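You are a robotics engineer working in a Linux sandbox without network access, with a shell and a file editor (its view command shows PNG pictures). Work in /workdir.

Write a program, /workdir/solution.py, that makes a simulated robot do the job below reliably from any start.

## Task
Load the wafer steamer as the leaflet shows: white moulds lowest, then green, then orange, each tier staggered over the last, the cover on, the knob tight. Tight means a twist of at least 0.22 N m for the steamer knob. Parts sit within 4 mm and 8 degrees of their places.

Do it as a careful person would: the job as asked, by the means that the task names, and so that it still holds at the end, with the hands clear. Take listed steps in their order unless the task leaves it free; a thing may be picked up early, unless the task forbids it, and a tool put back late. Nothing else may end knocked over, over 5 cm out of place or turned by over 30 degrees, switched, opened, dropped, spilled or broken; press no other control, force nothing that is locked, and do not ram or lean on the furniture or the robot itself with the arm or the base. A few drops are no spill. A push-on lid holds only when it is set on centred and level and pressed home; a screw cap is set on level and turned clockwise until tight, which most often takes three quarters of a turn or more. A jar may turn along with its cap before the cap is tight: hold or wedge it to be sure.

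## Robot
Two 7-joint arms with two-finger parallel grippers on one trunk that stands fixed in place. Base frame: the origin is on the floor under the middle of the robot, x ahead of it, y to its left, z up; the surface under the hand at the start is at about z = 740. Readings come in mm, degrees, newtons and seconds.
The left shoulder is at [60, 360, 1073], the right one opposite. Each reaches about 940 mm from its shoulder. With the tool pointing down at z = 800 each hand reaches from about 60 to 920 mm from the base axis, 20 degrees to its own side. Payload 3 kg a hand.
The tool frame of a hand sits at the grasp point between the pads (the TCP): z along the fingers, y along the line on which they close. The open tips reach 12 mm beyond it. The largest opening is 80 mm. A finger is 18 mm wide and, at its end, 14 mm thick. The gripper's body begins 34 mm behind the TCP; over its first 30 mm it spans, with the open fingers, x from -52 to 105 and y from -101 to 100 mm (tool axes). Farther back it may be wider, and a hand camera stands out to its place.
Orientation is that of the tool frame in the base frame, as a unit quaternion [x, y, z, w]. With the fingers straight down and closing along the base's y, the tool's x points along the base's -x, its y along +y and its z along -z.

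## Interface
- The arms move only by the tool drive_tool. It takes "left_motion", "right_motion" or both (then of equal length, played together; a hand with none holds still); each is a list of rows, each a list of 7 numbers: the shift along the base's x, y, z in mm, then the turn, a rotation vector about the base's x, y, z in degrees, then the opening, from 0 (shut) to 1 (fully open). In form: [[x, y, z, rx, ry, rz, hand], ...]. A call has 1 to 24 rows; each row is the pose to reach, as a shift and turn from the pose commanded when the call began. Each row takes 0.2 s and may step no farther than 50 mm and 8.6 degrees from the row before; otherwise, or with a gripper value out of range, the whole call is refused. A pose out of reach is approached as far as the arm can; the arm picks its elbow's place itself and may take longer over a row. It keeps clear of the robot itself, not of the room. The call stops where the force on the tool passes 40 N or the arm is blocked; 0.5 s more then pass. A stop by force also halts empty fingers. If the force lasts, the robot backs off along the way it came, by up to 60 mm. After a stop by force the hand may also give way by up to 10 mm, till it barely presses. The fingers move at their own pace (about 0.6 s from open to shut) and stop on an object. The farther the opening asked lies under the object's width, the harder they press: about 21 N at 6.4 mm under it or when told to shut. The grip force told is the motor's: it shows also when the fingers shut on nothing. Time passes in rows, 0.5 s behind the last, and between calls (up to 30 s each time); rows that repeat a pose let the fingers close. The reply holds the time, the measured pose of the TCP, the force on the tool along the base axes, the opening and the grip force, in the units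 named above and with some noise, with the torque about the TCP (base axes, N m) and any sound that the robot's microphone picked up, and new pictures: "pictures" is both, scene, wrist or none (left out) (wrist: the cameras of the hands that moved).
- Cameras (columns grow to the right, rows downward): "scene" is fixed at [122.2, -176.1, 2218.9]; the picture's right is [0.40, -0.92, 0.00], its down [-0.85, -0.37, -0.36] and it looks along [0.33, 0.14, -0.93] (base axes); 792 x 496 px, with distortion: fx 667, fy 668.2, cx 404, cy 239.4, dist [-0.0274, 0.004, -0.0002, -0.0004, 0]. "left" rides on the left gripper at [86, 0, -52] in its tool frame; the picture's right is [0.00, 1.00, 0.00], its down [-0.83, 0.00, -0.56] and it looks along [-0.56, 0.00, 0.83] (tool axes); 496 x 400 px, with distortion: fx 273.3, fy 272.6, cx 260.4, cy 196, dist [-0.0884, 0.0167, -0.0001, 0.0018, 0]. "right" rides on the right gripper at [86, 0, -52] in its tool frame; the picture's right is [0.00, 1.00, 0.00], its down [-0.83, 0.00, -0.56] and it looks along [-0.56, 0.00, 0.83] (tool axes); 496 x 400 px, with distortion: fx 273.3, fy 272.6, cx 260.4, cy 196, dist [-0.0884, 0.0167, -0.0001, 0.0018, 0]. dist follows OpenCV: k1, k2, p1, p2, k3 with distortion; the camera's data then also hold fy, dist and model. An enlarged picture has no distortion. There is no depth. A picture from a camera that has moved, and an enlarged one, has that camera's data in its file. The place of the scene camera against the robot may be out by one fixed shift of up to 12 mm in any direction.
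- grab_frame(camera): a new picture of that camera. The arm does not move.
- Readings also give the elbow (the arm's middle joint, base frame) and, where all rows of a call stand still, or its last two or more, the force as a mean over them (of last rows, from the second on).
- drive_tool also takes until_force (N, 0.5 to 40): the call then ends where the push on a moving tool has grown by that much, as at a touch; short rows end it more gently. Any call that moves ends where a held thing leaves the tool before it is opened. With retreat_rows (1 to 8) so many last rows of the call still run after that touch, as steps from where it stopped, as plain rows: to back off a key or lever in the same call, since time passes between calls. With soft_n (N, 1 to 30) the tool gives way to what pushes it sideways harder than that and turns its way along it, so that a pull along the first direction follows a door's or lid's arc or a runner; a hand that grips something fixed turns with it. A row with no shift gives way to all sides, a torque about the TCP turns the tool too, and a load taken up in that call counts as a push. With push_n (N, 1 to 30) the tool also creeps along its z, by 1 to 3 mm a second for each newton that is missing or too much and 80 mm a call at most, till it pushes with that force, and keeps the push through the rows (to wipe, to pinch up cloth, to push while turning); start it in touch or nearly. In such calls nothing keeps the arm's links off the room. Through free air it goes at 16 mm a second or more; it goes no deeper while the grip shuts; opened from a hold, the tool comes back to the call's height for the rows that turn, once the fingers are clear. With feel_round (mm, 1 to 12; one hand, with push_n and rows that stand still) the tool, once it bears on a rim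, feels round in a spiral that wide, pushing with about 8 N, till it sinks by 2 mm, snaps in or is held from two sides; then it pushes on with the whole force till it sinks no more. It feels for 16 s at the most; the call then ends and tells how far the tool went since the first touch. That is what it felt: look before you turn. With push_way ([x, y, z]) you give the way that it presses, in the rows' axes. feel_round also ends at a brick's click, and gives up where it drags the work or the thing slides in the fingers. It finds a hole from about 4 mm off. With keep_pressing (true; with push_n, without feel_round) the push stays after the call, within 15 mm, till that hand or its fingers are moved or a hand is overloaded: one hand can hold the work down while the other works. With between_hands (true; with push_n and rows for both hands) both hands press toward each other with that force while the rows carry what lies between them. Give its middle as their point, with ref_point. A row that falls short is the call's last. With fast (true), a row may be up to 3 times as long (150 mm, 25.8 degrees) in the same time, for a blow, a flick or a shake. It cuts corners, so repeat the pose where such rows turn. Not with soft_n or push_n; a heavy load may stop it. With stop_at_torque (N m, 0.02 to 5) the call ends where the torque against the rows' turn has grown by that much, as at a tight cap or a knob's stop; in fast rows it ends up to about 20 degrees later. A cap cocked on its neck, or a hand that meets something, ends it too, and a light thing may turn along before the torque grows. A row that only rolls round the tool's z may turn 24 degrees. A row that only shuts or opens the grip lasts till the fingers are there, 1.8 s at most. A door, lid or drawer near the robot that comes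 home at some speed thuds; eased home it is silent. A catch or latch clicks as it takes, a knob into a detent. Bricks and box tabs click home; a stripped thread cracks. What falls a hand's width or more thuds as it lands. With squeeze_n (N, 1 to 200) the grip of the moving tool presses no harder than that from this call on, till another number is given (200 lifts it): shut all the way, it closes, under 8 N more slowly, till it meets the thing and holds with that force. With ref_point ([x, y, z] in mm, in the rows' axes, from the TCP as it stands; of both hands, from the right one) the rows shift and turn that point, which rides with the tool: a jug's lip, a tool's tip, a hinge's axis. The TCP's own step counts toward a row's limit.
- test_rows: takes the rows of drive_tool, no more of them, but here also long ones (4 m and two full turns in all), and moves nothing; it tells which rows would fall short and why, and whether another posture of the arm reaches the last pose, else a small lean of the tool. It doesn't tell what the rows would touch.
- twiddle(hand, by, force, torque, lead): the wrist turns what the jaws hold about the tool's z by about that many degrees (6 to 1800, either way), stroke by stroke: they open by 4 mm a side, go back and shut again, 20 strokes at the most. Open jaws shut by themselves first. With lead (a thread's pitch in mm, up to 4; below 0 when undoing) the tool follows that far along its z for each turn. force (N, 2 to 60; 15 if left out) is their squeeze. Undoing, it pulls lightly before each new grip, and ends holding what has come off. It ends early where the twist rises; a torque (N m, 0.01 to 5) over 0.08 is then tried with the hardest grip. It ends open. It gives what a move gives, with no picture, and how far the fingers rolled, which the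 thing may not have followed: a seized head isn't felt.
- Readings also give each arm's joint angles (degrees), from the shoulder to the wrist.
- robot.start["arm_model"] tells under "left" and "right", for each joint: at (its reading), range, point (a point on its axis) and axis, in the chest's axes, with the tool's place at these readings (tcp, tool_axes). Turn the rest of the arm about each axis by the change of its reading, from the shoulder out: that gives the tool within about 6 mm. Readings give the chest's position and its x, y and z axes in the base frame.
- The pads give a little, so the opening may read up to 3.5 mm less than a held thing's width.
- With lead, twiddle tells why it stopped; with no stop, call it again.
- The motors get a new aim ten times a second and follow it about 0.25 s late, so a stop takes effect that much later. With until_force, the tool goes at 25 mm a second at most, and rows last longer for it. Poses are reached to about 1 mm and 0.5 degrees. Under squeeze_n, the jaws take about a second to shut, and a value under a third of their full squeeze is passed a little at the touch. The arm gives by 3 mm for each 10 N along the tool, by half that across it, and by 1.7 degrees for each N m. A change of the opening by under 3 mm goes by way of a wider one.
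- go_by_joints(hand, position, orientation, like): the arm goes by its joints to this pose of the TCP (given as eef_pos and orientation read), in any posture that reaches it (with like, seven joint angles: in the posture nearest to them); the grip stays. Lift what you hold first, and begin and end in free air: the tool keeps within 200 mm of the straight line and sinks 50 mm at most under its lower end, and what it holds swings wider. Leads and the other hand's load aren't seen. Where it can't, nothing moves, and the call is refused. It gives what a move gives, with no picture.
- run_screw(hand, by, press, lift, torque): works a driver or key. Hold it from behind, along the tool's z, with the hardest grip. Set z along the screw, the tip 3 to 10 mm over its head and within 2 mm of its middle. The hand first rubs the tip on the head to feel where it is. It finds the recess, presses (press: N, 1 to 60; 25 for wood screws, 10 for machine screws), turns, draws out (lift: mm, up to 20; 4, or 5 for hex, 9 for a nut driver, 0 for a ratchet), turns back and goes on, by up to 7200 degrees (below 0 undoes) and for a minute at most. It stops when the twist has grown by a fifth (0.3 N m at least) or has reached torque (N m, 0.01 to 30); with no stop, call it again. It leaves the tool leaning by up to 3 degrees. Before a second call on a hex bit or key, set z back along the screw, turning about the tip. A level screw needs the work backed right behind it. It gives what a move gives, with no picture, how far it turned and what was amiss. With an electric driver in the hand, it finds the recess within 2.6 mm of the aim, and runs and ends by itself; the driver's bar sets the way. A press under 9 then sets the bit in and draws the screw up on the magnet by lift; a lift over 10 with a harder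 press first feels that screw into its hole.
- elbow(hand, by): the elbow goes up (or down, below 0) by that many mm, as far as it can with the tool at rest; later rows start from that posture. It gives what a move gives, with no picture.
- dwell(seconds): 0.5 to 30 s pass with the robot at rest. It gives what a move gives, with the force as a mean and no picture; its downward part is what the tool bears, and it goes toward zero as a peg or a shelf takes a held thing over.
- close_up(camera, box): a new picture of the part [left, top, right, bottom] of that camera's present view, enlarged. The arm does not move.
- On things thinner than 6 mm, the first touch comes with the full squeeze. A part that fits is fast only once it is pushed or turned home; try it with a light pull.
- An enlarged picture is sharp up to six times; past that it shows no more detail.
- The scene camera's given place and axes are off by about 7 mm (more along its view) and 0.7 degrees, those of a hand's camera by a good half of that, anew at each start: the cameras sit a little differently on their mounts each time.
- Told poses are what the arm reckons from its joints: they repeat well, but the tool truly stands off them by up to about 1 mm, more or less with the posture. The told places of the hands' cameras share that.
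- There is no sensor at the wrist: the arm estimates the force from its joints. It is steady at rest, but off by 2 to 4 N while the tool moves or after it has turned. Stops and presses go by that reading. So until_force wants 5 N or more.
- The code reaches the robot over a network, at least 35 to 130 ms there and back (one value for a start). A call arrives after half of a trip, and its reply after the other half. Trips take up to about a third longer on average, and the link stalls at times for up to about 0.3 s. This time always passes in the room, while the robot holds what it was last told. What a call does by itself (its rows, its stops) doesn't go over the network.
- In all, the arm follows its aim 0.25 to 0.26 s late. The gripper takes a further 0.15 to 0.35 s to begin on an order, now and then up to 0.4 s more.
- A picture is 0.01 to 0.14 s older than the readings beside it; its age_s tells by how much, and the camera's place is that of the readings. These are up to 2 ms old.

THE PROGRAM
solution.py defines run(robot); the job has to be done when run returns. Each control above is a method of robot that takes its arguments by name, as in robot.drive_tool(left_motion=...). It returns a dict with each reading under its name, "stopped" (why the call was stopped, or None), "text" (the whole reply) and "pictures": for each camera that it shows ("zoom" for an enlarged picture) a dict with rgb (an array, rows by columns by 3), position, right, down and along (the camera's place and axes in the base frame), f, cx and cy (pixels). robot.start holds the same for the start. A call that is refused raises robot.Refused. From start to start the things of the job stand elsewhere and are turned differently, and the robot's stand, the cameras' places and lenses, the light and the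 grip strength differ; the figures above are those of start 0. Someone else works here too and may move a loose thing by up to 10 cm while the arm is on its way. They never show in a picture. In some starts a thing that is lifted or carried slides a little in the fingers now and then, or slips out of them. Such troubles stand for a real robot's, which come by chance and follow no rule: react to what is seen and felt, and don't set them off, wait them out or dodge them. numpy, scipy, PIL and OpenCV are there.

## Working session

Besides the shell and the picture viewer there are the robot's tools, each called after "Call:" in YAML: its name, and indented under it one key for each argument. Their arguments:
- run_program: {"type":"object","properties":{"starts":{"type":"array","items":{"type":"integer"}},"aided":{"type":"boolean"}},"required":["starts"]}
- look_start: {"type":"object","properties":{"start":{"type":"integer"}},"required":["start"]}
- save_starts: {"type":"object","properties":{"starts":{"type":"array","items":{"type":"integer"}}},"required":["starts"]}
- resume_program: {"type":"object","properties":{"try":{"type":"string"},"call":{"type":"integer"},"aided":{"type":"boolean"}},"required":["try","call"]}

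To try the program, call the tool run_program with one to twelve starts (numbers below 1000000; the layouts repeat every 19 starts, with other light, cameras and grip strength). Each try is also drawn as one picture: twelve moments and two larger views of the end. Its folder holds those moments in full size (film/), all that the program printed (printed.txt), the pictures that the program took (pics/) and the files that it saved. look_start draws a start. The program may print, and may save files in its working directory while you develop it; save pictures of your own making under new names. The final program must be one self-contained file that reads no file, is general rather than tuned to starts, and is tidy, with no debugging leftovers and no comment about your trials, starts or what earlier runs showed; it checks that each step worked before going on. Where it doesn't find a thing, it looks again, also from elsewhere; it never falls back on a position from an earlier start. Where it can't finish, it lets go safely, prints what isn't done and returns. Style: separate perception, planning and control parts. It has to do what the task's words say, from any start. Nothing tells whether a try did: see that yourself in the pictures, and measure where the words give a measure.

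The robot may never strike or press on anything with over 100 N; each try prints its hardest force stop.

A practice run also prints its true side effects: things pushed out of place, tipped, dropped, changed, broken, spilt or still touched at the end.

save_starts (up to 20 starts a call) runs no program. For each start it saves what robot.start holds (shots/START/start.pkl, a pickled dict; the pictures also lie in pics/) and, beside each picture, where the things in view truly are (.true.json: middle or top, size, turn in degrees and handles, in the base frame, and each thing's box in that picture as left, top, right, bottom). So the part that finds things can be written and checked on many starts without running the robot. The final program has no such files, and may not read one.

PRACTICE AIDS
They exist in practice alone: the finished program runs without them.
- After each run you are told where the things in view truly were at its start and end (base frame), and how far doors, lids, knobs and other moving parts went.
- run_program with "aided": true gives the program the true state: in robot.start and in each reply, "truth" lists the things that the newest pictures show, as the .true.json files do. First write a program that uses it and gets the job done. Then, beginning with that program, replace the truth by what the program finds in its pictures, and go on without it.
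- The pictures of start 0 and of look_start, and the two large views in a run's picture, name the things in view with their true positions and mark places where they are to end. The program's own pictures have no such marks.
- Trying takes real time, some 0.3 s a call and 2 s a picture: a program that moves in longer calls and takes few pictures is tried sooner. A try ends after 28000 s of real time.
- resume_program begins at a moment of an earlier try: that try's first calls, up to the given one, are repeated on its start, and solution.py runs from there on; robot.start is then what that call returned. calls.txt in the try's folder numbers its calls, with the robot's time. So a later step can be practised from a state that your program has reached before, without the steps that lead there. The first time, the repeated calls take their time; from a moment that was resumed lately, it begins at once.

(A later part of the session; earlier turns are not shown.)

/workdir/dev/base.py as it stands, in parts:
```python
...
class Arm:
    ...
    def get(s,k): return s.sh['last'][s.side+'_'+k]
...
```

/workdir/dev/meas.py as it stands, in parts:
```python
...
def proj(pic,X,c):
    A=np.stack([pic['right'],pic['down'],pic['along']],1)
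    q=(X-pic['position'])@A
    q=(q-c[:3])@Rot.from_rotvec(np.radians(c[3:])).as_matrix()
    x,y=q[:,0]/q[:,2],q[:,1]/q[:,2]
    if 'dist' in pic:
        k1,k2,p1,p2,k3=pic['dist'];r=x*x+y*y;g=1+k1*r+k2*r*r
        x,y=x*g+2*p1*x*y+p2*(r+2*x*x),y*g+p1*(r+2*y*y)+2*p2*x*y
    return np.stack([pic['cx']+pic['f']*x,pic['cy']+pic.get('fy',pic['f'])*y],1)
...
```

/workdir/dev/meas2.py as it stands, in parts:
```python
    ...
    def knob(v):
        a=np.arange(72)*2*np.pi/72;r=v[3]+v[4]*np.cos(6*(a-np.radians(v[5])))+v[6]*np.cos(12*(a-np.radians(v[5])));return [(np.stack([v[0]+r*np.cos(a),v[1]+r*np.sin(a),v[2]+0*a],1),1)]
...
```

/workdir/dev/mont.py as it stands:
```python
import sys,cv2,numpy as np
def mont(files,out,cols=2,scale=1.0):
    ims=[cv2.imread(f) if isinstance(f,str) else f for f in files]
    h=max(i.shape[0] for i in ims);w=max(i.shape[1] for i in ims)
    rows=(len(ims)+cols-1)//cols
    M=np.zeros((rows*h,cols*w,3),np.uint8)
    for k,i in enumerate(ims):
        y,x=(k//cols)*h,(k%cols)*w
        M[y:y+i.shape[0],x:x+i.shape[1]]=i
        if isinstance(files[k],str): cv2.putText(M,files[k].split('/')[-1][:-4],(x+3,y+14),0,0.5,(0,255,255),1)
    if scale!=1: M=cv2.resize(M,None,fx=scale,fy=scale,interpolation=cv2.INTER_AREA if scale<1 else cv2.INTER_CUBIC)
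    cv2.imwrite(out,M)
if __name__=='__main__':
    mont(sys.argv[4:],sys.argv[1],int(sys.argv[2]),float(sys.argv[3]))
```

View /workdir/pics/a.png

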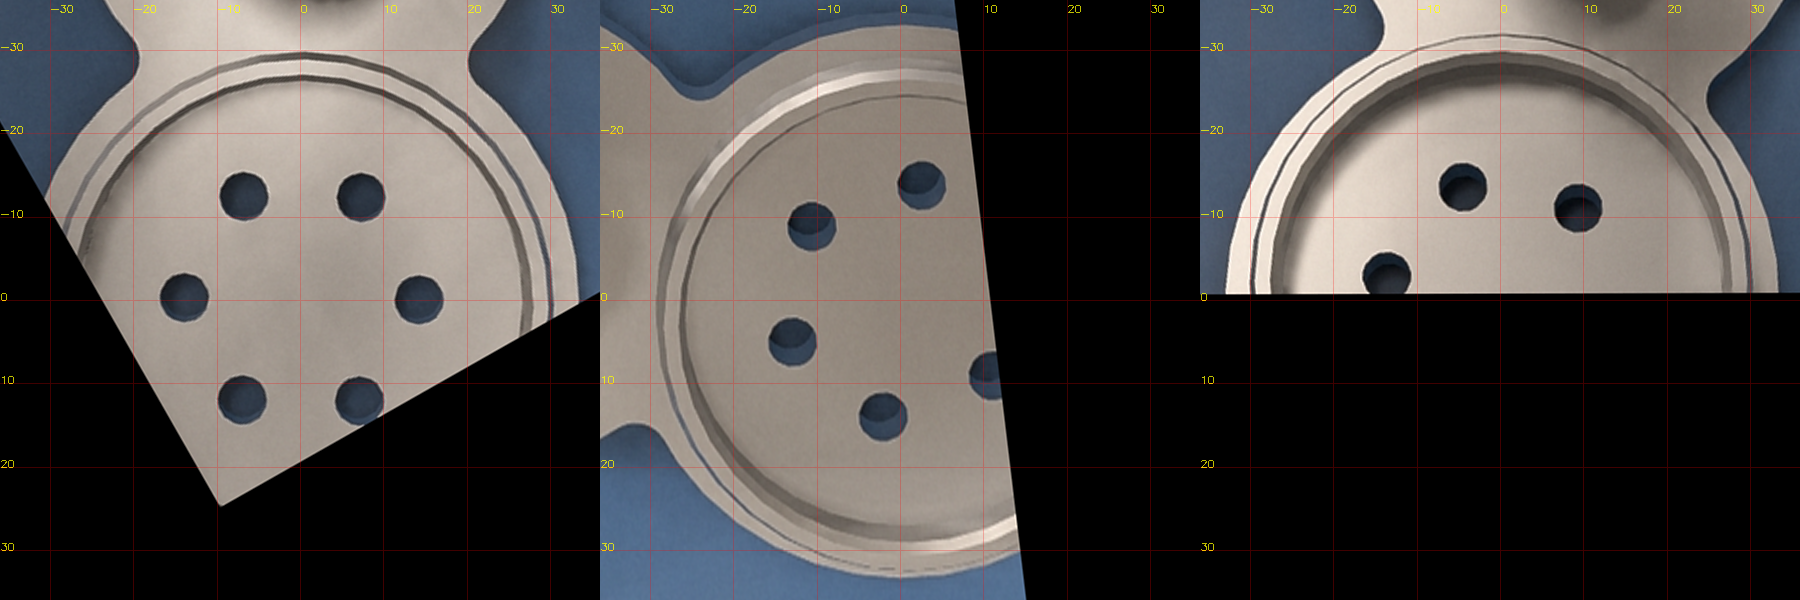

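```bash
cd /workdir; mkdir -p src; cat > src/0_head.py <<'E'
"""Load the wafer steamer: three staggered tiers of moulds, the cover, the knob.

Lengths are in mm, angles in degrees, forces in N. A part's own frame has its origin
in the middle of its underside, with z up.
"""
import copy
import itertools
from dataclasses import dataclass, field, replace

import cv2
import numpy as np
from scipy import ndimage
from scipy.optimize import least_squares
from scipy.spatial.transform import Rotation

# =====================================================================================
# Geometry of the parts and of the hand
# =====================================================================================

NOMINAL_TABLE_Z = 740.0
TIER_COLOURS = ("white", "green", "orange")
UP = np.array([0.0, 0.0, 1.0])

COLLAR_TOP, HEX_TOP, ROD_TOP = 16.0, 109.0, 140.0
HEX_RADIUS, THREAD_RADIUS, TIP_RADIUS, THREAD_PITCH = 5.75, 4.0, 3.0, 1.25
SEAT_DISTANCE, LOBE_RADIUS, PLATE_TOP, SEAT_RING_TOP = 50.0, 33.0, 3.0, 7.0
TIER_HEIGHT, HUB_RADIUS = 32.0, 12.0


def about_z(angle):
    return Rotation.from_rotvec(np.multiply.outer(angle, UP), degrees=True).as_matrix()


def about_y(angle):
    return Rotation.from_rotvec(np.multiply.outer(angle, [0.0, 1.0, 0.0]), degrees=True).as_matrix()


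def heading(angle):
    """Level unit vector(s) at this angle from the x axis."""
    angle = np.radians(angle)
    return np.stack([np.cos(angle), np.sin(angle), np.zeros_like(angle)], axis=-1)


def bearing(vector):
    return float(np.degrees(np.arctan2(vector[1], vector[0])))


def wrap(angle, period=360.0):
    return (angle + period / 2) % period - period / 2


def level_distance(a, b):
    return np.linalg.norm(np.asarray(a)[..., :2] - np.asarray(b)[..., :2], axis=-1)


def at_height(point, z):
    return np.array([point[0], point[1], z], float)


def circle(radius, z, count=48, centre=(0, 0, 0), arc=(0, 360), hole=False):
    """An outline: rows of a point and of the direction that leads off the material."""
    out = heading(arc[0] + (np.arange(count) + 0.5) * (arc[1] - arc[0]) / count)
    return np.hstack([centre + radius * out + z * UP, -out if hole else out])


def hexagon(radius, z, hole=False):
    """Outline of a hexagon with a corner on the x axis."""
    side = np.repeat(np.arange(6) * 60.0, 6)
    share = np.tile(np.linspace(0.1, 0.9, 6), 6)[:, None]
    points = radius * ((1 - share) * heading(side) + share * heading(side + 60)) + z * UP
    return np.hstack([points, heading(side + (210 if hole else 30))])


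def knob_outline(z):
    angle = np.arange(0.0, 360.0, 5.0)
    radius = 16.8 + 1.2 * np.cos(np.radians(6 * angle))
    lean = np.degrees(np.arctan2(7.2 * np.sin(np.radians(6 * angle)), radius))
    return np.hstack([radius[:, None] * heading(angle) + z * UP, heading(angle + lean)])


def lobe_outline(angle, holes=True):
    centre = SEAT_DISTANCE * heading(angle)
    parts = [circle(LOBE_RADIUS, PLATE_TOP, 40, centre, (angle - 130, angle + 130))]
    if holes:
        parts += [circle(2.8, PLATE_TOP, 8, centre + 14 * heading(angle + 30 + 60 * k), hole=True)
                  for k in range(6)]
    return np.vstack(parts)


def cylinder(radius, bottom, top, centre=(0, 0, 0)):
    """Points on the side and the top of an upright cylinder."""
    step = min(radius, 10.0)
    rings = [(radius, z) for z in np.arange(top, bottom - 0.1, -step)] + [(radius, bottom)]
    rings += [(r, top) for r in np.arange(radius - 14, 0, -14)]
    return np.vstack([circle(r, z, max(8, int(0.7 * r)), centre)[:, :3] for r, z in rings])


@dataclass(frozen=True, eq=False)
class Kind:
    """The shape of one kind of part, and where the pads take it."""
    name: str
    radius: float
    height: float
    disc: tuple             # radius and height of the circle by which it is spotted
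    outline: np.ndarray     # edges that stand out against the table
    solids: tuple
    symmetry: float = 0.0   # the turn that leaves it the same; 0 if it is round
    grip_height: float = 0.0
    grip_width: float = 0.0
    opening: float = 0.0


LOBES = (0.0, 120.0, 240.0)
FOOT = Kind("foot", 68.0, ROD_TOP, (68.0, 4.0), circle(68.0, 4.0, 72),
            (cylinder(68, 0, 5), cylinder(HEX_RADIUS, 5, HEX_TOP), cylinder(THREAD_RADIUS, HEX_TOP, ROD_TOP)))
LEAF = Kind("leaf", 83.0, TIER_HEIGHT, (LOBE_RADIUS, PLATE_TOP),
            np.vstack([lobe_outline(a) for a in LOBES] + [hexagon(6.1, TIER_HEIGHT, hole=True)]),
            (cylinder(HUB_RADIUS, 0, TIER_HEIGHT),
             *(cylinder(LOBE_RADIUS, 0, SEAT_RING_TOP, SEAT_DISTANCE * heading(a)) for a in LOBES)),
            symmetry=120.0, grip_height=23.5, grip_width=24.0, opening=46.0)
MOULD = Kind("mould", 26.5, 18.0, (26.5, 18.0), circle(26.5, 18.0), (cylinder(26.5, 0, 18),),
             grip_height=16.0, grip_width=53.0, opening=68.0)
COVER = Kind("cover", 86.0, 22.0, (86.0, 3.0),
             np.vstack([circle(86.0, 3.0, 72), circle(4.5, 21.3, 16, hole=True)]),
             (cylinder(86, 0, 4), cylinder(13, 4, 22)),
             grip_height=20.0, grip_width=26.0, opening=48.0)
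KNOB = Kind("knob", 18.0, 20.0, (16.8, 20.0), knob_outline(20.0), (cylinder(18, 0, 20),),
            symmetry=60.0, grip_height=13.0, grip_width=32.0, opening=52.0)

PAD_CENTRE = np.array([0.0, 0.0, 3.0])
CAMERA_MOUNT = np.array([86.0, 0.0, -52.0])
CAMERA_AXIS = np.array([-0.562, 0.0, 0.827])
FULL_OPENING = 80.0

# Boxes in the tool frame, each as its x, y and z range.
HAND_BOXES = np.array([
    [(-21, 21), (-104, 104), (-130, -34)],      # body
    [(-26, 26), (-60, 60), (-112, -62)],
    [(-32, 32), (-32, 32), (-112, -88)],        # flange
    [(-52, -20), (-26, 26), (-84, -44)],        # box on the back
    [(28, 58), (-6, 6), (-100, -76)],           # camera bar
    [(58, 85), (-6, 6), (-88, -66)],
    [(76, 113), (-14, 14), (-82, -46)],         # camera
    [(-45, 45), (-45, 45), (-260, -110)],       # wrist
    [(0, 85), (0, 90), (-160, -110)],
], float)


def finger_boxes(opening):
    half = opening / 2
    return np.array([box for sign in (-1, 1) for box in (
        [(-9, 9), sorted((sign * half, sign * (half + 14))), (-8, 12)],
        [(-11, 11), sorted((sign * (half + 6), sign * (half + 27))), (-36, -8)])], float)


@dataclass(eq=False)
class Part:
    """A part and where it was seen."""
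    kind: Kind
    position: np.ndarray
    yaw: float = 0.0
    tints: list = field(default_factory=list)

    @property
    def rotation(self):
        return about_z(self.yaw)

    @property
    def solids(self):
        return [self.position + solid @ self.rotation.T for solid in self.kind.solids]


@dataclass(frozen=True, eq=False)
class ToolPose:
    """A pose of the tool with the closing line level.

    At yaw 0 the camera is on the robot's side; the yaw is not wrapped, so that it tells
    which way round the wrist has turned. A positive tilt raises the camera's side.
    """
    position: np.ndarray
    yaw: float = 0.0
    tilt: float = 0.0

    @property
    def rotation(self):
        return tool_rotation(self.yaw, self.tilt)

    def raised(self, by):
        return replace(self, position=self.position + by * UP)


def tool_rotation(yaw, tilt):
    return about_z(yaw) @ about_y(tilt) @ np.diag([-1.0, 1.0, -1.0])


def pose_with(tool_point, at, yaw, tilt):
    """The pose that brings a point of the tool frame to a place."""
    return ToolPose(at - tool_rotation(yaw, tilt) @ tool_point, yaw, tilt)


E
cat > src/1_perception.py <<'E'
# =====================================================================================
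# Perception
# =====================================================================================

TINTS = {"white": (0.05, -0.10), "green": (-0.38, -0.62), "orange": (0.55, -0.80)}


class View:
    """A hand camera's picture, its geometry, and which of its pixels are unobstructed."""

    def __init__(self, picture, mounting_error):
        self.picture = picture
        self.rgb = np.asarray(picture["rgb"], np.float32)
        smooth = cv2.GaussianBlur(self.rgb, (0, 0), 0.9)
        self.gradients = [cv2.Sobel(smooth, cv2.CV_32F, *order, scale=1 / 8) for order in ((1, 0), (0, 1))]
        self.warmth = np.log((smooth[..., 0] + 8) / (smooth[..., 2] + 8))
        self.clear = np.zeros(self.rgb.shape[:2], np.float32)
        self.clear[3:-3, 3:-3] = 1
        self.correct(mounting_error)

    def correct(self, mounting_error):
        """Apply a shift and a turn, in the camera's own axes, to its told pose."""
        axes = np.stack([self.picture[name] for name in ("right", "down", "along")], axis=1)
        self.position = self.picture["position"] + axes @ mounting_error[:3]
        self.axes = axes @ Rotation.from_rotvec(mounting_error[3:], degrees=True).as_matrix()

    def project(self, points):
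        picture = self.picture
        local = (points - self.position) @ self.axes
        depth = np.maximum(local[..., 2], 1.0)
        x, y = local[..., 0] / depth, local[..., 1] / depth
        if picture.get("dist") is not None:
            k1, k2, p1, p2, k3 = picture["dist"]
            r = np.minimum(x * x + y * y, 2.5)
            gain = 1 + r * (k1 + r * (k2 + r * k3))
            u, v = np.clip(x, -2, 2), np.clip(y, -2, 2)
            x, y = (x * gain + 2 * p1 * u * v + p2 * (r + 2 * u * u),
                    y * gain + 2 * p2 * u * v + p1 * (r + 2 * v * v))
        return np.stack([picture["cx"] + picture["f"] * x,
                         picture["cy"] + picture.get("fy", picture["f"]) * y], axis=-1)

    def pixels_per_mm(self, point):
        return self.picture["f"] / max((point - self.position) @ self.axes[:, 2], 30.0)

    def sees(self, points):
        return sample(self.clear, self.project(points)) > 0.99

    def behind(self, solids):
        """This view without the pixels that these convex solids cover."""
        view = copy.copy(self)
        view.clear = self.clear.copy()
        for solid in solids:
            hull = cv2.convexHull(np.clip(self.project(solid), -3e4, 3e4).astype(np.int32))
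            cv2.fillConvexPoly(view.clear, hull, 0)
            cv2.polylines(view.clear, [hull], True, 0, 5)
        return view

    def table_mask(self):
        """Pixels that show the blue table; glare leaves it paler."""
        limit = np.where(self.rgb[..., 2] > 245, -0.2, -0.36)
        return (self.warmth < limit).astype(np.float32)

    def edge_strength(self, pixels, normals, on_table):
        change = sum(sample(g, pixels) * normals[..., k:k + 1] for k, g in enumerate(self.gradients))
        if on_table:
            return np.maximum(0.8 * change[..., 2] - change[..., 0], 0)
        return np.sqrt((change ** 2).mean(axis=-1))


def sample(image, pixels):
    """Bilinear samples of an image at any array of pixels; zero outside it."""
    flat = np.clip(pixels, -10, 1e4).reshape(-1, 2).astype(np.float32)
    padded = np.resize(flat, (len(flat) // 512 + 1, 512, 2))
    values = cv2.remap(image, padded, None, cv2.INTER_LINEAR)
    return values.reshape(-1, *image.shape[2:])[:len(flat)].reshape(pixels.shape[:-1] + image.shape[2:])


def hand_solids(position, rotation, opening, margin):
    """What a hand's camera sees of its own hand, as convex solids."""
    boxes = np.concatenate([finger_boxes(opening), HAND_BOXES[:1]]) + [-margin, margin]
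    return [position + np.array(list(itertools.product(*box))) @ rotation.T for box in boxes]


@dataclass(frozen=True, eq=False)
class Match:
    """An outline laid over a view.

    It is moved by steps of six numbers: a shift along and a turn about `axes`, the turn
    through `pivot`, which is a point of the part's frame.
    """
    view: View
    outline: np.ndarray
    position: np.ndarray
    rotation: np.ndarray
    on_table: bool = True
    axes: np.ndarray = field(default_factory=lambda: np.eye(3))
    pivot: np.ndarray = field(default_factory=lambda: np.zeros(3))
    support: float = 0.0    # the share of the visible outline that lies on an edge
    visible: float = 0.0

    @property
    def yaw(self):
        return bearing(self.rotation[:, 0])

    def poses(self, steps):
        rotations = Rotation.from_rotvec(steps[:, 3:] @ self.axes.T, degrees=True).as_matrix() @ self.rotation
        return self.position + steps[:, :3] @ self.axes.T + (self.rotation - rotations) @ self.pivot, rotations

    def moved(self, step):
        positions, rotations = self.poses(np.array([step], float))
        return replace(self, position=positions[0], rotation=rotations[0])

    def trace(self, steps):
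        """Pixels and picture normals of the outline after each step."""
        positions, rotations = self.poses(steps)
        turned = rotations.transpose(0, 2, 1)
        points = positions[:, None] + self.outline[:, :3] @ turned
        pixels = self.view.project(points)
        along = self.view.project(points + 0.1 * np.cross(UP, self.outline[:, 3:]) @ turned) - pixels
        normals = along[..., ::-1] * [-1, 1]
        return pixels, normals / (np.linalg.norm(normals, axis=-1, keepdims=True) + 1e-9)

    def search(self, *ranges):
        """The best of a grid of steps, given as the values to try for each of the six numbers."""
        steps = np.array(list(itertools.product(*(np.atleast_1d(r) for r in ranges))), float)
        scores = []
        for chunk in np.array_split(steps, len(steps) // 1000 + 1):
            pixels, normals = self.trace(chunk)
            across = self.view.edge_strength(pixels, normals, self.on_table)
            along = self.view.edge_strength(pixels, normals[..., ::-1] * [-1, 1], False)
            seen = sample(self.view.clear, pixels)
            scores.append((seen * across / (across + 2 * along + 5)).sum(axis=1) / (seen.sum(axis=1) + 5))
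        return self.moved(steps[np.argmax(np.concatenate(scores))])

    def nearest_edges(self, pixels, normals, reach):
        """For each outline point: the offset to an edge along its normal, and whether there is one."""
        offsets = np.linspace(-reach, reach, 2 * int(np.ceil(reach * 2)) + 1)
        probes = pixels[:, None] + offsets[:, None] * normals[:, None]
        strength = self.view.edge_strength(probes, normals[:, None], self.on_table)
        before, middle, after = strength[:, :-2], strength[:, 1:-1], strength[:, 2:]
        peaks = middle * ((middle >= before) & (middle > after)) * np.exp(-(offsets[1:-1] / reach) ** 2)
        best = np.arange(len(pixels)), peaks.argmax(axis=1)
        fraction = (after[best] - before[best]) / (4 * middle[best] - 2 * (before[best] + after[best]) + 1e-6)
        found = offsets[1:-1][best[1]] + np.clip(fraction, -1, 1) * (offsets[1] - offsets[0])
        return found, peaks[best] > 1.5

    def refine(self, freedom, reach=4.0):
        """Pull the outline onto edges within `reach` mm; `freedom` scales each of the six numbers."""
        freedom = np.asarray(freedom, float)
        scale = self.view.pixels_per_mm(self.position)
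        tolerance = max(0.8, 0.25 * scale)
        match, total = self, np.zeros(6)
        for window in np.geomspace(max(reach * scale, 2.5 * tolerance), 2.5 * tolerance, 5):
            pixels, normals = match.trace(np.vstack([np.zeros(6), 0.05 * np.eye(6)]))
            seen = sample(self.view.clear, pixels[0]) > 0.99
            offsets, found = match.nearest_edges(pixels[0], normals[0], window)
            slopes = ((pixels[1:] - pixels[0]) * normals[0]).sum(axis=-1).T / 0.05 * freedom
            step = np.zeros(6)
            for spread in np.geomspace(window, window / 5, 6):
                weights = (seen & found) / (1 + ((offsets - slopes @ step) / spread) ** 2) ** 2
                step = np.linalg.solve(slopes.T * weights @ slopes + np.eye(6),
                                       slopes.T * weights @ offsets - total)
            total += step
            match = match.moved(step * freedom)
        fits = seen & found & (np.abs(offsets - slopes @ step) < tolerance)
        return replace(match, support=fits.sum() / max(seen.sum(), 1), visible=seen.mean())


class TableGrid:
    """A level raster over the room in front of the robot."""
    STEP = 2.0
    xs = np.arange(200.0, 1200.0, STEP)
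    ys = np.arange(-900.0, 900.0, STEP)
    cells = np.stack(np.meshgrid(xs, ys, [0.0], indexing="ij"), axis=-1)[:, :, 0].astype(np.float32)


def find_discs(view, radius, z, threshold):
    """Centres of level circles of this size that are less blue than their surroundings."""
    pixels = view.project(TableGrid.cells + z * UP)
    seen = cv2.erode((sample(view.clear, pixels) > 0.99).astype(np.uint8), np.ones((3, 3)))
    warmth = cv2.GaussianBlur(np.minimum(sample(view.warmth, pixels), 0.25), (0, 0), 0.7)
    slopes = np.gradient(warmth)
    weight = seen / (np.hypot(*slopes) + 0.03)
    half = int(radius / TableGrid.STEP) + 3
    offsets = np.mgrid[-half:half + 1, -half:half + 1]
    distance = np.hypot(*offsets) + 1e-6
    ring = np.exp(-((distance - radius / TableGrid.STEP) / 0.8) ** 2)
    score = -sum(cv2.filter2D(slope * weight, -1, ring * offset / distance / ring.sum())
                 for slope, offset in zip(slopes, offsets))
    peaks = (score > threshold) & (score == cv2.dilate(score, np.ones((half, half))))
    return list(TableGrid.cells[peaks][np.argsort(-score[peaks])] + z * UP)


def candidate_poses(view, kind, table_z):
    radius, height = kind.disc
    centres = [at_height(c, table_z) for c in find_discs(view, radius, table_z + height, 0.36)[:16]]
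    if kind is not LEAF:
        return [(centre, 0.0) for centre in centres]
    poses = []
    for a, b in itertools.permutations(centres, 2):
        if abs(level_distance(a, b) - SEAT_DISTANCE * np.sqrt(3)) < 6:
            middle = (a + b) / 2 + SEAT_DISTANCE / 2 * heading(bearing(b - a) + 90)
            poses.append((middle, bearing(a - middle)))
    return poses


def detect_parts(view, table_z):
    """The parts that this view shows standing on the table."""
    table, parts = view.table_mask(), []
    for kind in (COVER, FOOT, LEAF, MOULD, KNOB):
        for position, yaw in candidate_poses(view, kind, table_z):
            if any(level_distance(position, other.position) < other.kind.disc[0] for other in parts):
                continue
            match = Match(view, kind.outline, position, about_z(yaw))
            if kind is KNOB:
                match = match.search((-1, 0, 1), (-1, 0, 1), 0, 0, 0, np.arange(0, 60, 5))
            match = match.refine([5, 5, 0, 0, 0, 5 if kind.symmetry else 0])
            points = match.position + kind.outline[:, :3] @ match.rotation.T
            seen = view.sees(points)
            away = 6 * kind.outline[seen, 3:] @ match.rotation.T
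            if match.visible < 0.6 or match.refine([5, 5, 5, 0, 0, 1], 2.0).support < 0.55:
                continue
            outside, inside = (sample(table, view.project(points[seen] + s * away)).mean() for s in (1, -1))
            if outside > 0.25 and inside < 0.3:
                part = Part(kind, match.position, match.yaw)
                if kind is MOULD:
                    part.tints.append(mould_tint(view, part.position))
                parts.append(part)
    return parts


def mould_tint(view, position):
    """Log red/green and blue/green of a mould's filling, and a weight that is low under glare."""
    points = position + np.vstack([circle(r, MOULD.height - 1, 16)[:, :3] for r in (5, 10, 15)])
    seen = view.sees(points)
    if not seen.any():
        return 0.0, 0.0, 1e-6
    red, green, blue = np.median(sample(view.rgb, view.project(points[seen])), axis=0) + 4
    return np.log(red / green), np.log(blue / green), 0.02 if green > 235 else 1.0


def colour_name(tints):
    tints = np.array(tints)
    mean = np.average(tints[:, :2], axis=0, weights=tints[:, 2])
    return min(TINTS, key=lambda name: np.linalg.norm((mean - TINTS[name]) * (1.5, 1.0)))


def landmarks(view, parts):
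    """(height over the table, rough place, pixel) of the points that a view shows precisely."""
    marks = []
    for part in parts:
        if part.kind in (FOOT, COVER):
            continue
        turn = 1 if part.kind is LEAF else 0
        match = Match(view, part.kind.outline, part.position, part.rotation).refine([9, 9, 9] + [turn] * 3, 2.0)
        if match.visible > 0.85 and match.support > 0.8:
            height = part.kind.disc[1]
            for offset in SEAT_DISTANCE * heading(np.array(LOBES)) if turn else np.zeros((1, 3)):
                pixel = view.project(match.position + match.rotation @ (offset + height * UP))
                marks.append((height, part.position + part.rotation @ offset, pixel))
    return marks


def calibrate(views, table_z):
    """The camera's mounting error and the table's height that make all views of one hand agree."""
    places, heights, sightings = [], [], []
    for view in views:
        indices, pixels = [], []
        for height, place, pixel in landmarks(view, detect_parts(view, table_z)):
            known = [k for k, p in enumerate(places) if heights[k] == height and level_distance(p, place) < 22]
            if not known:
                places.append(place[:2])
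                heights.append(height)
            indices.append(known[0] if known else len(places) - 1)
            pixels.append(pixel)
        if indices:
            sightings.append((view, indices, np.array(pixels)))
    if len(sightings) < 4:
        return None
    start = np.concatenate([np.zeros(6), [table_z], np.ravel(places)])

    def errors(values):
        points = np.column_stack([values[7:].reshape(-1, 2), values[6] + np.array(heights)])
        rows = [0.3 * (values - start)[:7] / [3, 3, 3, 0.4, 0.4, 0.4, 3]]
        for view, indices, pixels in sightings:
            view.correct(values[:6])
            rows.append((view.project(points[indices]) - pixels).ravel())
        return np.concatenate(rows)

    rough = least_squares(errors, start, loss="soft_l1", f_scale=0.5, x_scale="jac", max_nfev=40).x
    best = least_squares(errors, rough, loss="cauchy", f_scale=0.4, x_scale="jac", max_nfev=40).x
    for view in views:
        view.correct(best[:6])
    return best[:6], best[6]


E
cat > dev/t_detect.py <<'E'
import pickle,os,json,time
exec(open('src/0_head.py').read()+open('src/1_perception.py').read())
S=sorted(int(s) for s in os.listdir('shots'));n=0;tt={}
t0=time.time()
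for s in S:
    d=pickle.load(open(f'shots/{s}/start.pkl','rb'))
    for side in('left','right'):
        T=json.load(open(f'shots/{s}/pics/000_{side}.true.json'))['things']
        v=View(d['pictures'][side],np.zeros(6)).behind(hand_solids(np.array(d[side+'_eef_pos']),Rotation.from_quat(d[side+'_orientation']).as_matrix(),80,4))
        P=detect_parts(v,740.);used=set()
        for p in P:
            m=[i for i,t in enumerate(T) if p.kind.name==t['name'].split()[-1] and level_distance(t['centre'],p.position)<26]
            if not m: print(s,side,'FALSE',p.kind.name,p.position.round());continue
            used.add(m[0]);n+=1
            if p.kind is MOULD:
                tt.setdefault(T[m[0]]['name'],[]).append(p.tints[0])
                if colour_name(p.tints) not in T[m[0]]['name']: print(s,side,'COLOUR',T[m[0]]['name'],np.round(p.tints,2))
        for i,t in enumerate(T):
            if i in used or t['name']=='leaflet':continue
            vis=v.sees(np.array(t['centre'])*[1,1,0]+circle(t['size'][0]/2,745 if t['size'][0]>60 else 758)[:,:3]).mean()
            if vis>.9: print(s,side,'MISS',t['name'],t['centre'],round(vis,2),round(np.linalg.norm(v.position-t['centre'])))
print(n,(time.time()-t0)/54)
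for k,v in tt.items():
    v=np.array(v);v=v[v[:,2]==1];print(k,v.mean(0).round(2),v.min(0).round(2),v.max(0).round(2))
E
python3 dev/t_detect.py
```

```text
0 left FALSE leaf [762. 238. 740.]
0 left FALSE leaf [679. 218. 740.]
0 left FALSE leaf [469. 197. 740.]
0 right MISS orange sago mould [563.0, -552.0, 749.0] 1.0 451
2 left MISS orange sago mould [493.0, 6.0, 749.0] 1.0 366
2 right MISS orange sago mould [746.0, -277.0, 749.0] 1.0 389
3 right COLOUR orange sago mould [[ 0.04 -0.64  0.02]]
3 right COLOUR orange sago mould [[ 0.   -0.63  0.02]]
3 right COLOUR orange sago mould [[ 0.   -0.52  0.02]]
3 right COLOUR green sago mould [[-0.08 -0.3   0.02]]
3 right MISS green sago mould [548.0, -90.0, 749.0] 1.0 411
4 left FALSE leaf [794. 358. 740.]
6 left MISS orange sago mould [768.0, 28.0, 749.0] 1.0 487
7 left MISS steamer foot [658.0, 108.0, 810.0] 1.0 243
8 right MISS orange sago mould [524.0, -133.0, 749.0] 1.0 511
19 right MISS orange sago mould [563.0, -552.0, 749.0] 1.0 477
20 right MISS orange sago mould [536.0, -541.0, 749.0] 1.0 337
21 left MISS orange sago mould [493.0, 6.0, 749.0] 1.0 364
24 left MISS steamer foot [553.0, 90.0, 810.0] 1.0 320
24 left MISS drip cover [662.0, -92.0, 751.0] 1.0 488
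26 right MISS orange sago mould [579.0, -306.0, 749.0] 1.0 338
27 left FALSE leaf [735. 374. 740.]
38 right MISS orange sago mould [561.0, -287.0, 749.0] 1.0 309
38 right MISS orange sago mould [507.0, -412.0, 749.0] 1.0 313
38 right MISS orange sago mould [563.0, -552.0, 749.0] 1.0 388
40 right MISS orange sago mould [529.0, -330.0, 749.0] 1.0 313
41 right MISS orange sago mould [608.0, -175.0, 749.0] 1.0 341
41 right MISS orange sago mould [574.0, -253.0, 749.0] 1.0 326
41 right MISS orange sago mould [630.0, -82.0, 749.0] 1.0 373
43 left FALSE leaf [634. 483. 740.]
44 left FALSE leaf [509. 485. 740.]
44 left MISS orange sago mould [768.0, 28.0, 749.0] 1.0 503
46 left FALSE leaf [747. 221. 740.]
46 left FALSE knob [ 759. -502.  740.]
46 left MISS orange sago mould [524.0, -133.0, 749.0] 1.0 460
46 left MISS orange sago mould [537.0, -324.0, 749.0] 1.0 568
46 right MISS orange sago mould [524.0, -133.0, 749.0] 1.0 376
46 right MISS orange sago mould [537.0, -324.0, 749.0] 1.0 330
46 right MISS orange sago mould [596.0, -585.0, 749.0] 1.0 445
357 0.5555073376055117
green sago mould [-0.4  -0.73  1.  ] [-0.51 -0.85  1.  ] [-0.31 -0.57  1.  ]
white sago mould [ 0.03 -0.05  1.  ] [-0.04 -0.14  1.  ] [0.09 0.01 1.  ]
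orange sago mould [ 0.55 -0.86  1.  ] [ 0.44 -1.07  1.  ] [ 0.65 -0.53  1.  ]
```

```bash
cd /workdir; python3 - <<'E'
import re
s=open('src/1_perception.py').read()
s=s.replace('''        self.gradients = [cv2.Sobel(smooth, cv2.CV_32F, *order, scale=1 / 8) for order in ((1, 0), (0, 1))]
        self.warmth = np.log((smooth[..., 0] + 8) / (smooth[..., 2] + 8))
''','''        red, blue = smooth[..., 0], smooth[..., 2]
        channels = np.dstack([smooth, 0.8 * blue - np.minimum(red, 1.2 * blue)])
        self.gradients = [cv2.Sobel(channels, cv2.CV_32F, *order, scale=1 / 8) for order in ((1, 0), (0, 1))]
        self.warmth = np.log((red + 8) / (blue + 8))
''')
s=s.replace('''    def edge_strength(self, pixels, normals, on_table):
''','''    def edge_strength(self, pixels, normals, on_table):
        """Change along the normals: toward blue for an edge against the table, else of any colour."""
''')
s=s.replace('''np.maximum(0.8 * change[..., 2] - change[..., 0], 0)''','np.maximum(change[..., 3], 0)').replace('(change ** 2)','(change[..., :3] ** 2)')
a=s.index('def detect_parts');b=s.index('def mould_tint')
s=s[:a]+'''def confirm(view, table, kind, position, yaw):
    """The fitted outline, if the view shows a part of this kind about there, on the table."""
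    match = Match(view, kind.outline, position, about_z(yaw))
    if kind is KNOB:
        match = match.search((-1, 0, 1), (-1, 0, 1), 0, 0, 0, np.arange(0, 60, 5))
    match = match.refine([5, 5, 0, 0, 0, 5 if kind.symmetry else 0])
    if match.visible < 0.6:
        return None
    support = match.refine([5, 5, 5, 0, 0, 1], 2.0).support
    points = match.position + kind.outline[:, :3] @ match.rotation.T
    away = 6 * kind.outline[:, 3:] @ match.rotation.T
    seen = view.sees(points)
    outside, inside = (sample(table, view.project(points + sign * away))[seen].mean() for sign in (1, -1))
    if support > (0.4 if kind in (FOOT, COVER) else 0.65) and outside > 0.25 and inside < 0.25:
        return replace(match, support=support)
    return None


def detect_parts(view, table_z):
    """The parts that this view shows standing on the table."""
    table, parts = view.table_mask(), []
    for kind in (COVER, FOOT, LEAF, MOULD, KNOB):
        matches = [confirm(view, table, kind, position, yaw)
                   for position, yaw in candidate_poses(view, kind, table_z)
                   if np.linalg.norm(position - view.position) < SIGHT_RANGE]
        for match in sorted(filter(None, matches), key=lambda m: -m.support):
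            if all(level_distance(match.position, other.position) > kind.disc[0] + other.kind.disc[0] - 4
                   for other in parts):
                tints = [mould_tint(view, match.position)] if kind is MOULD else []
                parts.append(Part(kind, match.position, match.yaw, tints))
    return parts


'''+s[b:]
s=s.replace('''TINTS = {"white": (0.05, -0.10), "green": (-0.38, -0.62), "orange": (0.55, -0.80)}
''','''SIGHT_RANGE = 620.0
TINTS = {"white": (0.04, -0.08), "green": (-0.35, -0.65), "orange": (0.45, -0.75)}
''')
open('src/1_perception.py','w').write(s)
E
python3 dev/t_detect.py
```

```text
3 right COLOUR orange sago mould [[ 0.04 -0.65  0.02]]
3 right COLOUR orange sago mould [[ 0.   -0.64  0.02]]
3 right COLOUR orange sago mould [[ 0.   -0.52  0.02]]
3 right COLOUR green sago mould [[-0.08 -0.3   0.02]]
3 right MISS green sago mould [548.0, -90.0, 749.0] 1.0 411
6 right MISS orange sago mould [768.0, 28.0, 749.0] 1.0 527
7 left MISS steamer foot [658.0, 108.0, 810.0] 1.0 243
8 right MISS green sago mould [856.0, -413.0, 749.0] 1.0 623
8 right MISS orange sago mould [524.0, -133.0, 749.0] 1.0 511
8 right MISS orange sago mould [537.0, -325.0, 749.0] 1.0 436
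8 right MISS orange sago mould [596.0, -586.0, 749.0] 1.0 479
21 right MISS orange sago mould [746.0, -277.0, 749.0] 1.0 440
23 right MISS orange sago mould [655.0, -279.0, 749.0] 1.0 362
23 right MISS orange sago mould [662.0, -373.0, 749.0] 1.0 373
24 left MISS steamer foot [553.0, 90.0, 810.0] 1.0 320
24 left MISS drip cover [662.0, -92.0, 751.0] 1.0 488
24 right MISS orange sago mould [593.0, -389.0, 749.0] 1.0 373
25 left MISS orange sago mould [768.0, 28.0, 749.0] 1.0 533
25 right MISS orange sago mould [671.0, -433.0, 749.0] 1.0 470
27 right MISS green sago mould [856.0, -413.0, 749.0] 1.0 641
27 right MISS orange sago mould [537.0, -324.0, 749.0] 1.0 406
27 right MISS orange sago mould [596.0, -585.0, 749.0] 1.0 522
40 left MISS orange sago mould [493.0, 6.0, 749.0] 1.0 448
41 left MISS orange sago mould [630.0, -82.0, 749.0] 1.0 589
42 right MISS orange sago mould [545.0, -380.0, 749.0] 1.0 437
42 right MISS orange sago mould [655.0, -279.0, 749.0] 1.0 451
42 right MISS orange sago mould [662.0, -373.0, 749.0] 1.0 485
44 left MISS orange sago mould [768.0, 28.0, 749.0] 1.0 503
44 right MISS orange sago mould [671.0, -433.0, 749.0] 1.0 437
356 0.5659712729630647
green sago mould [-0.4  -0.72  1.  ] [-0.51 -0.84  1.  ] [-0.31 -0.57  1.  ]
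white sago mould [ 0.03 -0.05  1.  ] [-0.04 -0.15  1.  ] [0.09 0.01 1.  ]
orange sago mould [ 0.55 -0.84  1.  ] [ 0.44 -1.01  1.  ] [ 0.65 -0.55  1.  ]
```

```bash
cd /workdir; cat > dev/lib.py <<'E'
import pickle,os,json,time,sys
sys.path.insert(0,'/workdir/dev')
from mont import mont
def draw(m,size=400,pad=1.25):
    px,n=m.trace(np.zeros((1,6)));px=px[0];seen=sample(m.view.clear,px)>.99
    q=px[seen] if seen.sum()>3 else px
    c=(q.min(0)+q.max(0))/2;h=(q.max(0)-q.min(0)).max()/2*pad;S=size/2/h
    M=np.array([[S,0,size/2-S*c[0]],[0,S,size/2-S*c[1]]])
    im=cv2.warpAffine(np.ascontiguousarray(m.view.rgb[...,::-1]).astype('u1'),M,(size,size),flags=cv2.INTER_CUBIC)
    for p,s in zip(px,seen): cv2.circle(im,tuple(np.clip(np.round(M@[*p,1]),-9999,9999).astype(int).tolist()),1,(255,0,255) if s else (0,0,0),-1)
    cv2.putText(im,f'{m.support:.2f} {m.visible:.2f}',(3,size-5),0,.5,(0,255,255));return im
E
cat > dev/t2.py <<'E'
exec(open('src/0_head.py').read()+open('src/1_perception.py').read()+open('dev/lib.py').read())
o=[]
for s,side,k,p in [(8,'right',MOULD,(537,-325)),(23,'right',MOULD,(655,-279)),(42,'right',MOULD,(545,-380)),(3,'right',MOULD,(548,-90)),(7,'left',FOOT,(658,108)),(24,'left',FOOT,(553,90)),(24,'left',COVER,(662,-92))]:
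    d=pickle.load(open(f'shots/{s}/start.pkl','rb'))
    v=View(d['pictures'][side],np.zeros(6)).behind(hand_solids(np.array(d[side+'_eef_pos']),Rotation.from_quat(d[side+'_orientation']).as_matrix(),80,4))
    c=[c for c,_ in candidate_poses(v,k,740) if level_distance(c,p)<20]
    m=Match(v,k.outline,c[0] if c else at_height(p,740),np.eye(3)).refine([5,5,0,0,0,0]);m2=m.refine([5,5,5,0,0,1],2)
    pts=m.position+k.outline[:,:3];print(c,m.support,m2.support,m2.position,[sample(v.table_mask(),v.project(pts+g*6*k.outline[:,3:])).mean() for g in(1,-1)]);o.append(draw(m2,300))
mont(o,'pics/a.png',4)
E
python3 dev/t2.py
```

```text
[array([ 528., -328.,  740.])] 0.4583333333333333 0.5 [ 526.76724449 -327.79099962  741.35077094] [np.float32(1.0), np.float32(0.0)]
[array([ 654., -278.,  740.])] 0.4166666666666667 0.4583333333333333 [ 652.61647832 -278.83534906  744.31270479] [np.float32(0.99397784), np.float32(0.0)]
[array([ 548., -380.,  740.])] 0.5 0.5208333333333334 [ 547.20876599 -378.66749713  741.55781062] [np.float32(0.9873454), np.float32(0.0)]
[array([544., -88., 740.])] 0.4375 0.4375 [542.9814384  -88.73496345 740.78983324] [np.float32(1.0), np.float32(0.0)]
[array([658., 114., 740.])] 0.25 0.2777777777777778 [656.41154138 115.36329061 738.59974679] [np.float32(0.9722222), np.float32(0.021850586)]
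[array([552.,  96., 740.])] 0.2222222222222222 0.25 [549.53736099  98.82331799 739.39702005] [np.float32(0.97265625), np.float32(0.0)]
[array([658., -82., 740.])] 0.3181818181818182 0.36363636363636365 [656.70255925 -80.33460003 738.66032304] [np.float32(0.8181818), np.float32(0.0)]
```

View /workdir/pics/a.png

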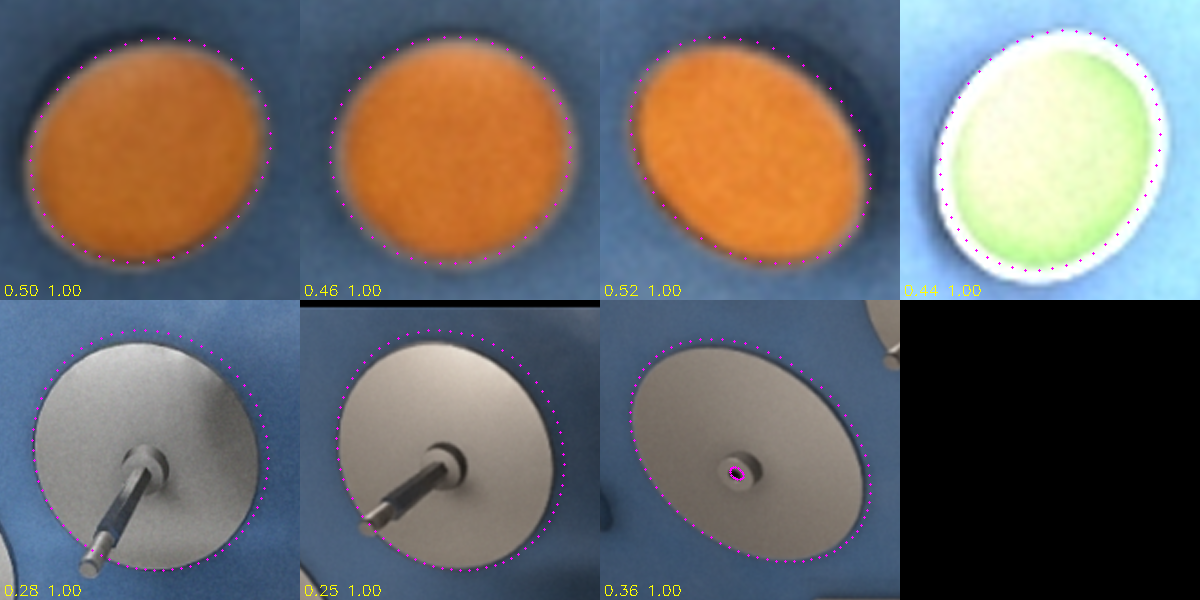

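```bash
cd /workdir; cat > dev/ed.py <<'E'
import glob
def rep(old,new,count=1):
    hits=[f for f in sorted(glob.glob('/workdir/src/*.py')) if old in open(f).read()]
    assert len(hits)==1,(len(hits),old[:80])
    s=open(hits[0]).read(); assert count==0 or s.count(old)==count,(s.count(old),old[:80])
    open(hits[0],'w').write(s.replace(old,new))
def between(a,b,new):
    hits=[f for f in sorted(glob.glob('/workdir/src/*.py')) if a in open(f).read()]
    assert len(hits)==1,(len(hits),a)
    s=open(hits[0]).read(); assert s.count(a)==1,a
    i=s.index(a); j=s.index(b,i+len(a)) if b else len(s)
    open(hits[0],'w').write(s[:i]+new+s[j:])
E
python3 - <<'E'
import sys; sys.path.insert(0,'dev')
from ed import *
between('    def refine(self, freedom','class TableGrid','''    def refine(self, freedom, reach=4.0):
        """Pull the outline onto edges within `reach` mm; `freedom` scales each of the six numbers.

        A seventh unknown takes up the swelling of outlines by blur and glare.
        """
        freedom = np.asarray(freedom, float)
        scale = self.view.pixels_per_mm(self.position + self.rotation @ self.outline[:, :3].mean(axis=0))
        tolerance = max(0.8, 0.25 * scale)
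        match, total = self, np.zeros(7)
        for window in np.geomspace(max(reach * scale, 4 * tolerance), 3 * tolerance, 5):
            pixels, normals = match.trace(np.vstack([np.zeros(6), 0.05 * np.eye(6)]))
            seen = sample(self.view.clear, pixels[0]) > 0.99
            offsets, found = match.nearest_edges(pixels[0] + EDGE_SWELL * total[6] * normals[0], normals[0], window)
            slopes = ((pixels[1:] - pixels[0]) * normals[0]).sum(axis=-1).T / 0.05 * freedom
            slopes = np.column_stack([slopes, np.full(len(slopes), EDGE_SWELL)])
            step = np.zeros(7)
            for spread in np.geomspace(2 * window, window / 3.5, 6):
                weights = (seen & found) / (1 + ((offsets - slopes @ step) / spread) ** 2) ** 2
                step = np.linalg.solve(slopes.T * weights @ slopes + np.eye(7),
                                       slopes.T * weights @ offsets - total)
            total += step
            match = match.moved(step[:6] * freedom)
        fits = seen & found & (np.abs(offsets - slopes @ step) < tolerance)
        return replace(match, support=fits.sum() / max(seen.sum(), 1), visible=seen.mean())


''')
rep('SIGHT_RANGE = 620.0\n','SIGHT_RANGE = 620.0\nEDGE_SWELL = 0.4        # pixels\n')
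rep('(68.0, 4.0), circle(68.0, 4.0, 72)','(66.0, 5.0), circle(66.0, 5.0, 72)')
rep('(86.0, 3.0),','(85.0, 3.5),');rep('circle(86.0, 3.0, 72)','circle(85.0, 3.5, 72)')
E
python3 dev/t_detect.py
```

```text
3 right COLOUR orange sago mould [[ 0.04 -0.65  0.02]]
3 right COLOUR orange sago mould [[ 0.   -0.64  0.02]]
3 right COLOUR orange sago mould [[ 0.   -0.54  0.02]]
3 right COLOUR green sago mould [[-0.08 -0.3   0.02]]
3 right COLOUR green sago mould [[-0.03 -0.2   0.02]]
8 right MISS green sago mould [856.0, -413.0, 749.0] 1.0 623
27 right MISS green sago mould [856.0, -413.0, 749.0] 1.0 641
382 0.5445596509509616
green sago mould [-0.4  -0.72  1.  ] [-0.51 -0.84  1.  ] [-0.3  -0.58  1.  ]
white sago mould [ 0.03 -0.05  1.  ] [-0.04 -0.15  1.  ] [0.09 0.01 1.  ]
orange sago mould [ 0.55 -0.86  1.  ] [ 0.44 -1.05  1.  ] [ 0.65 -0.54  1.  ]
```

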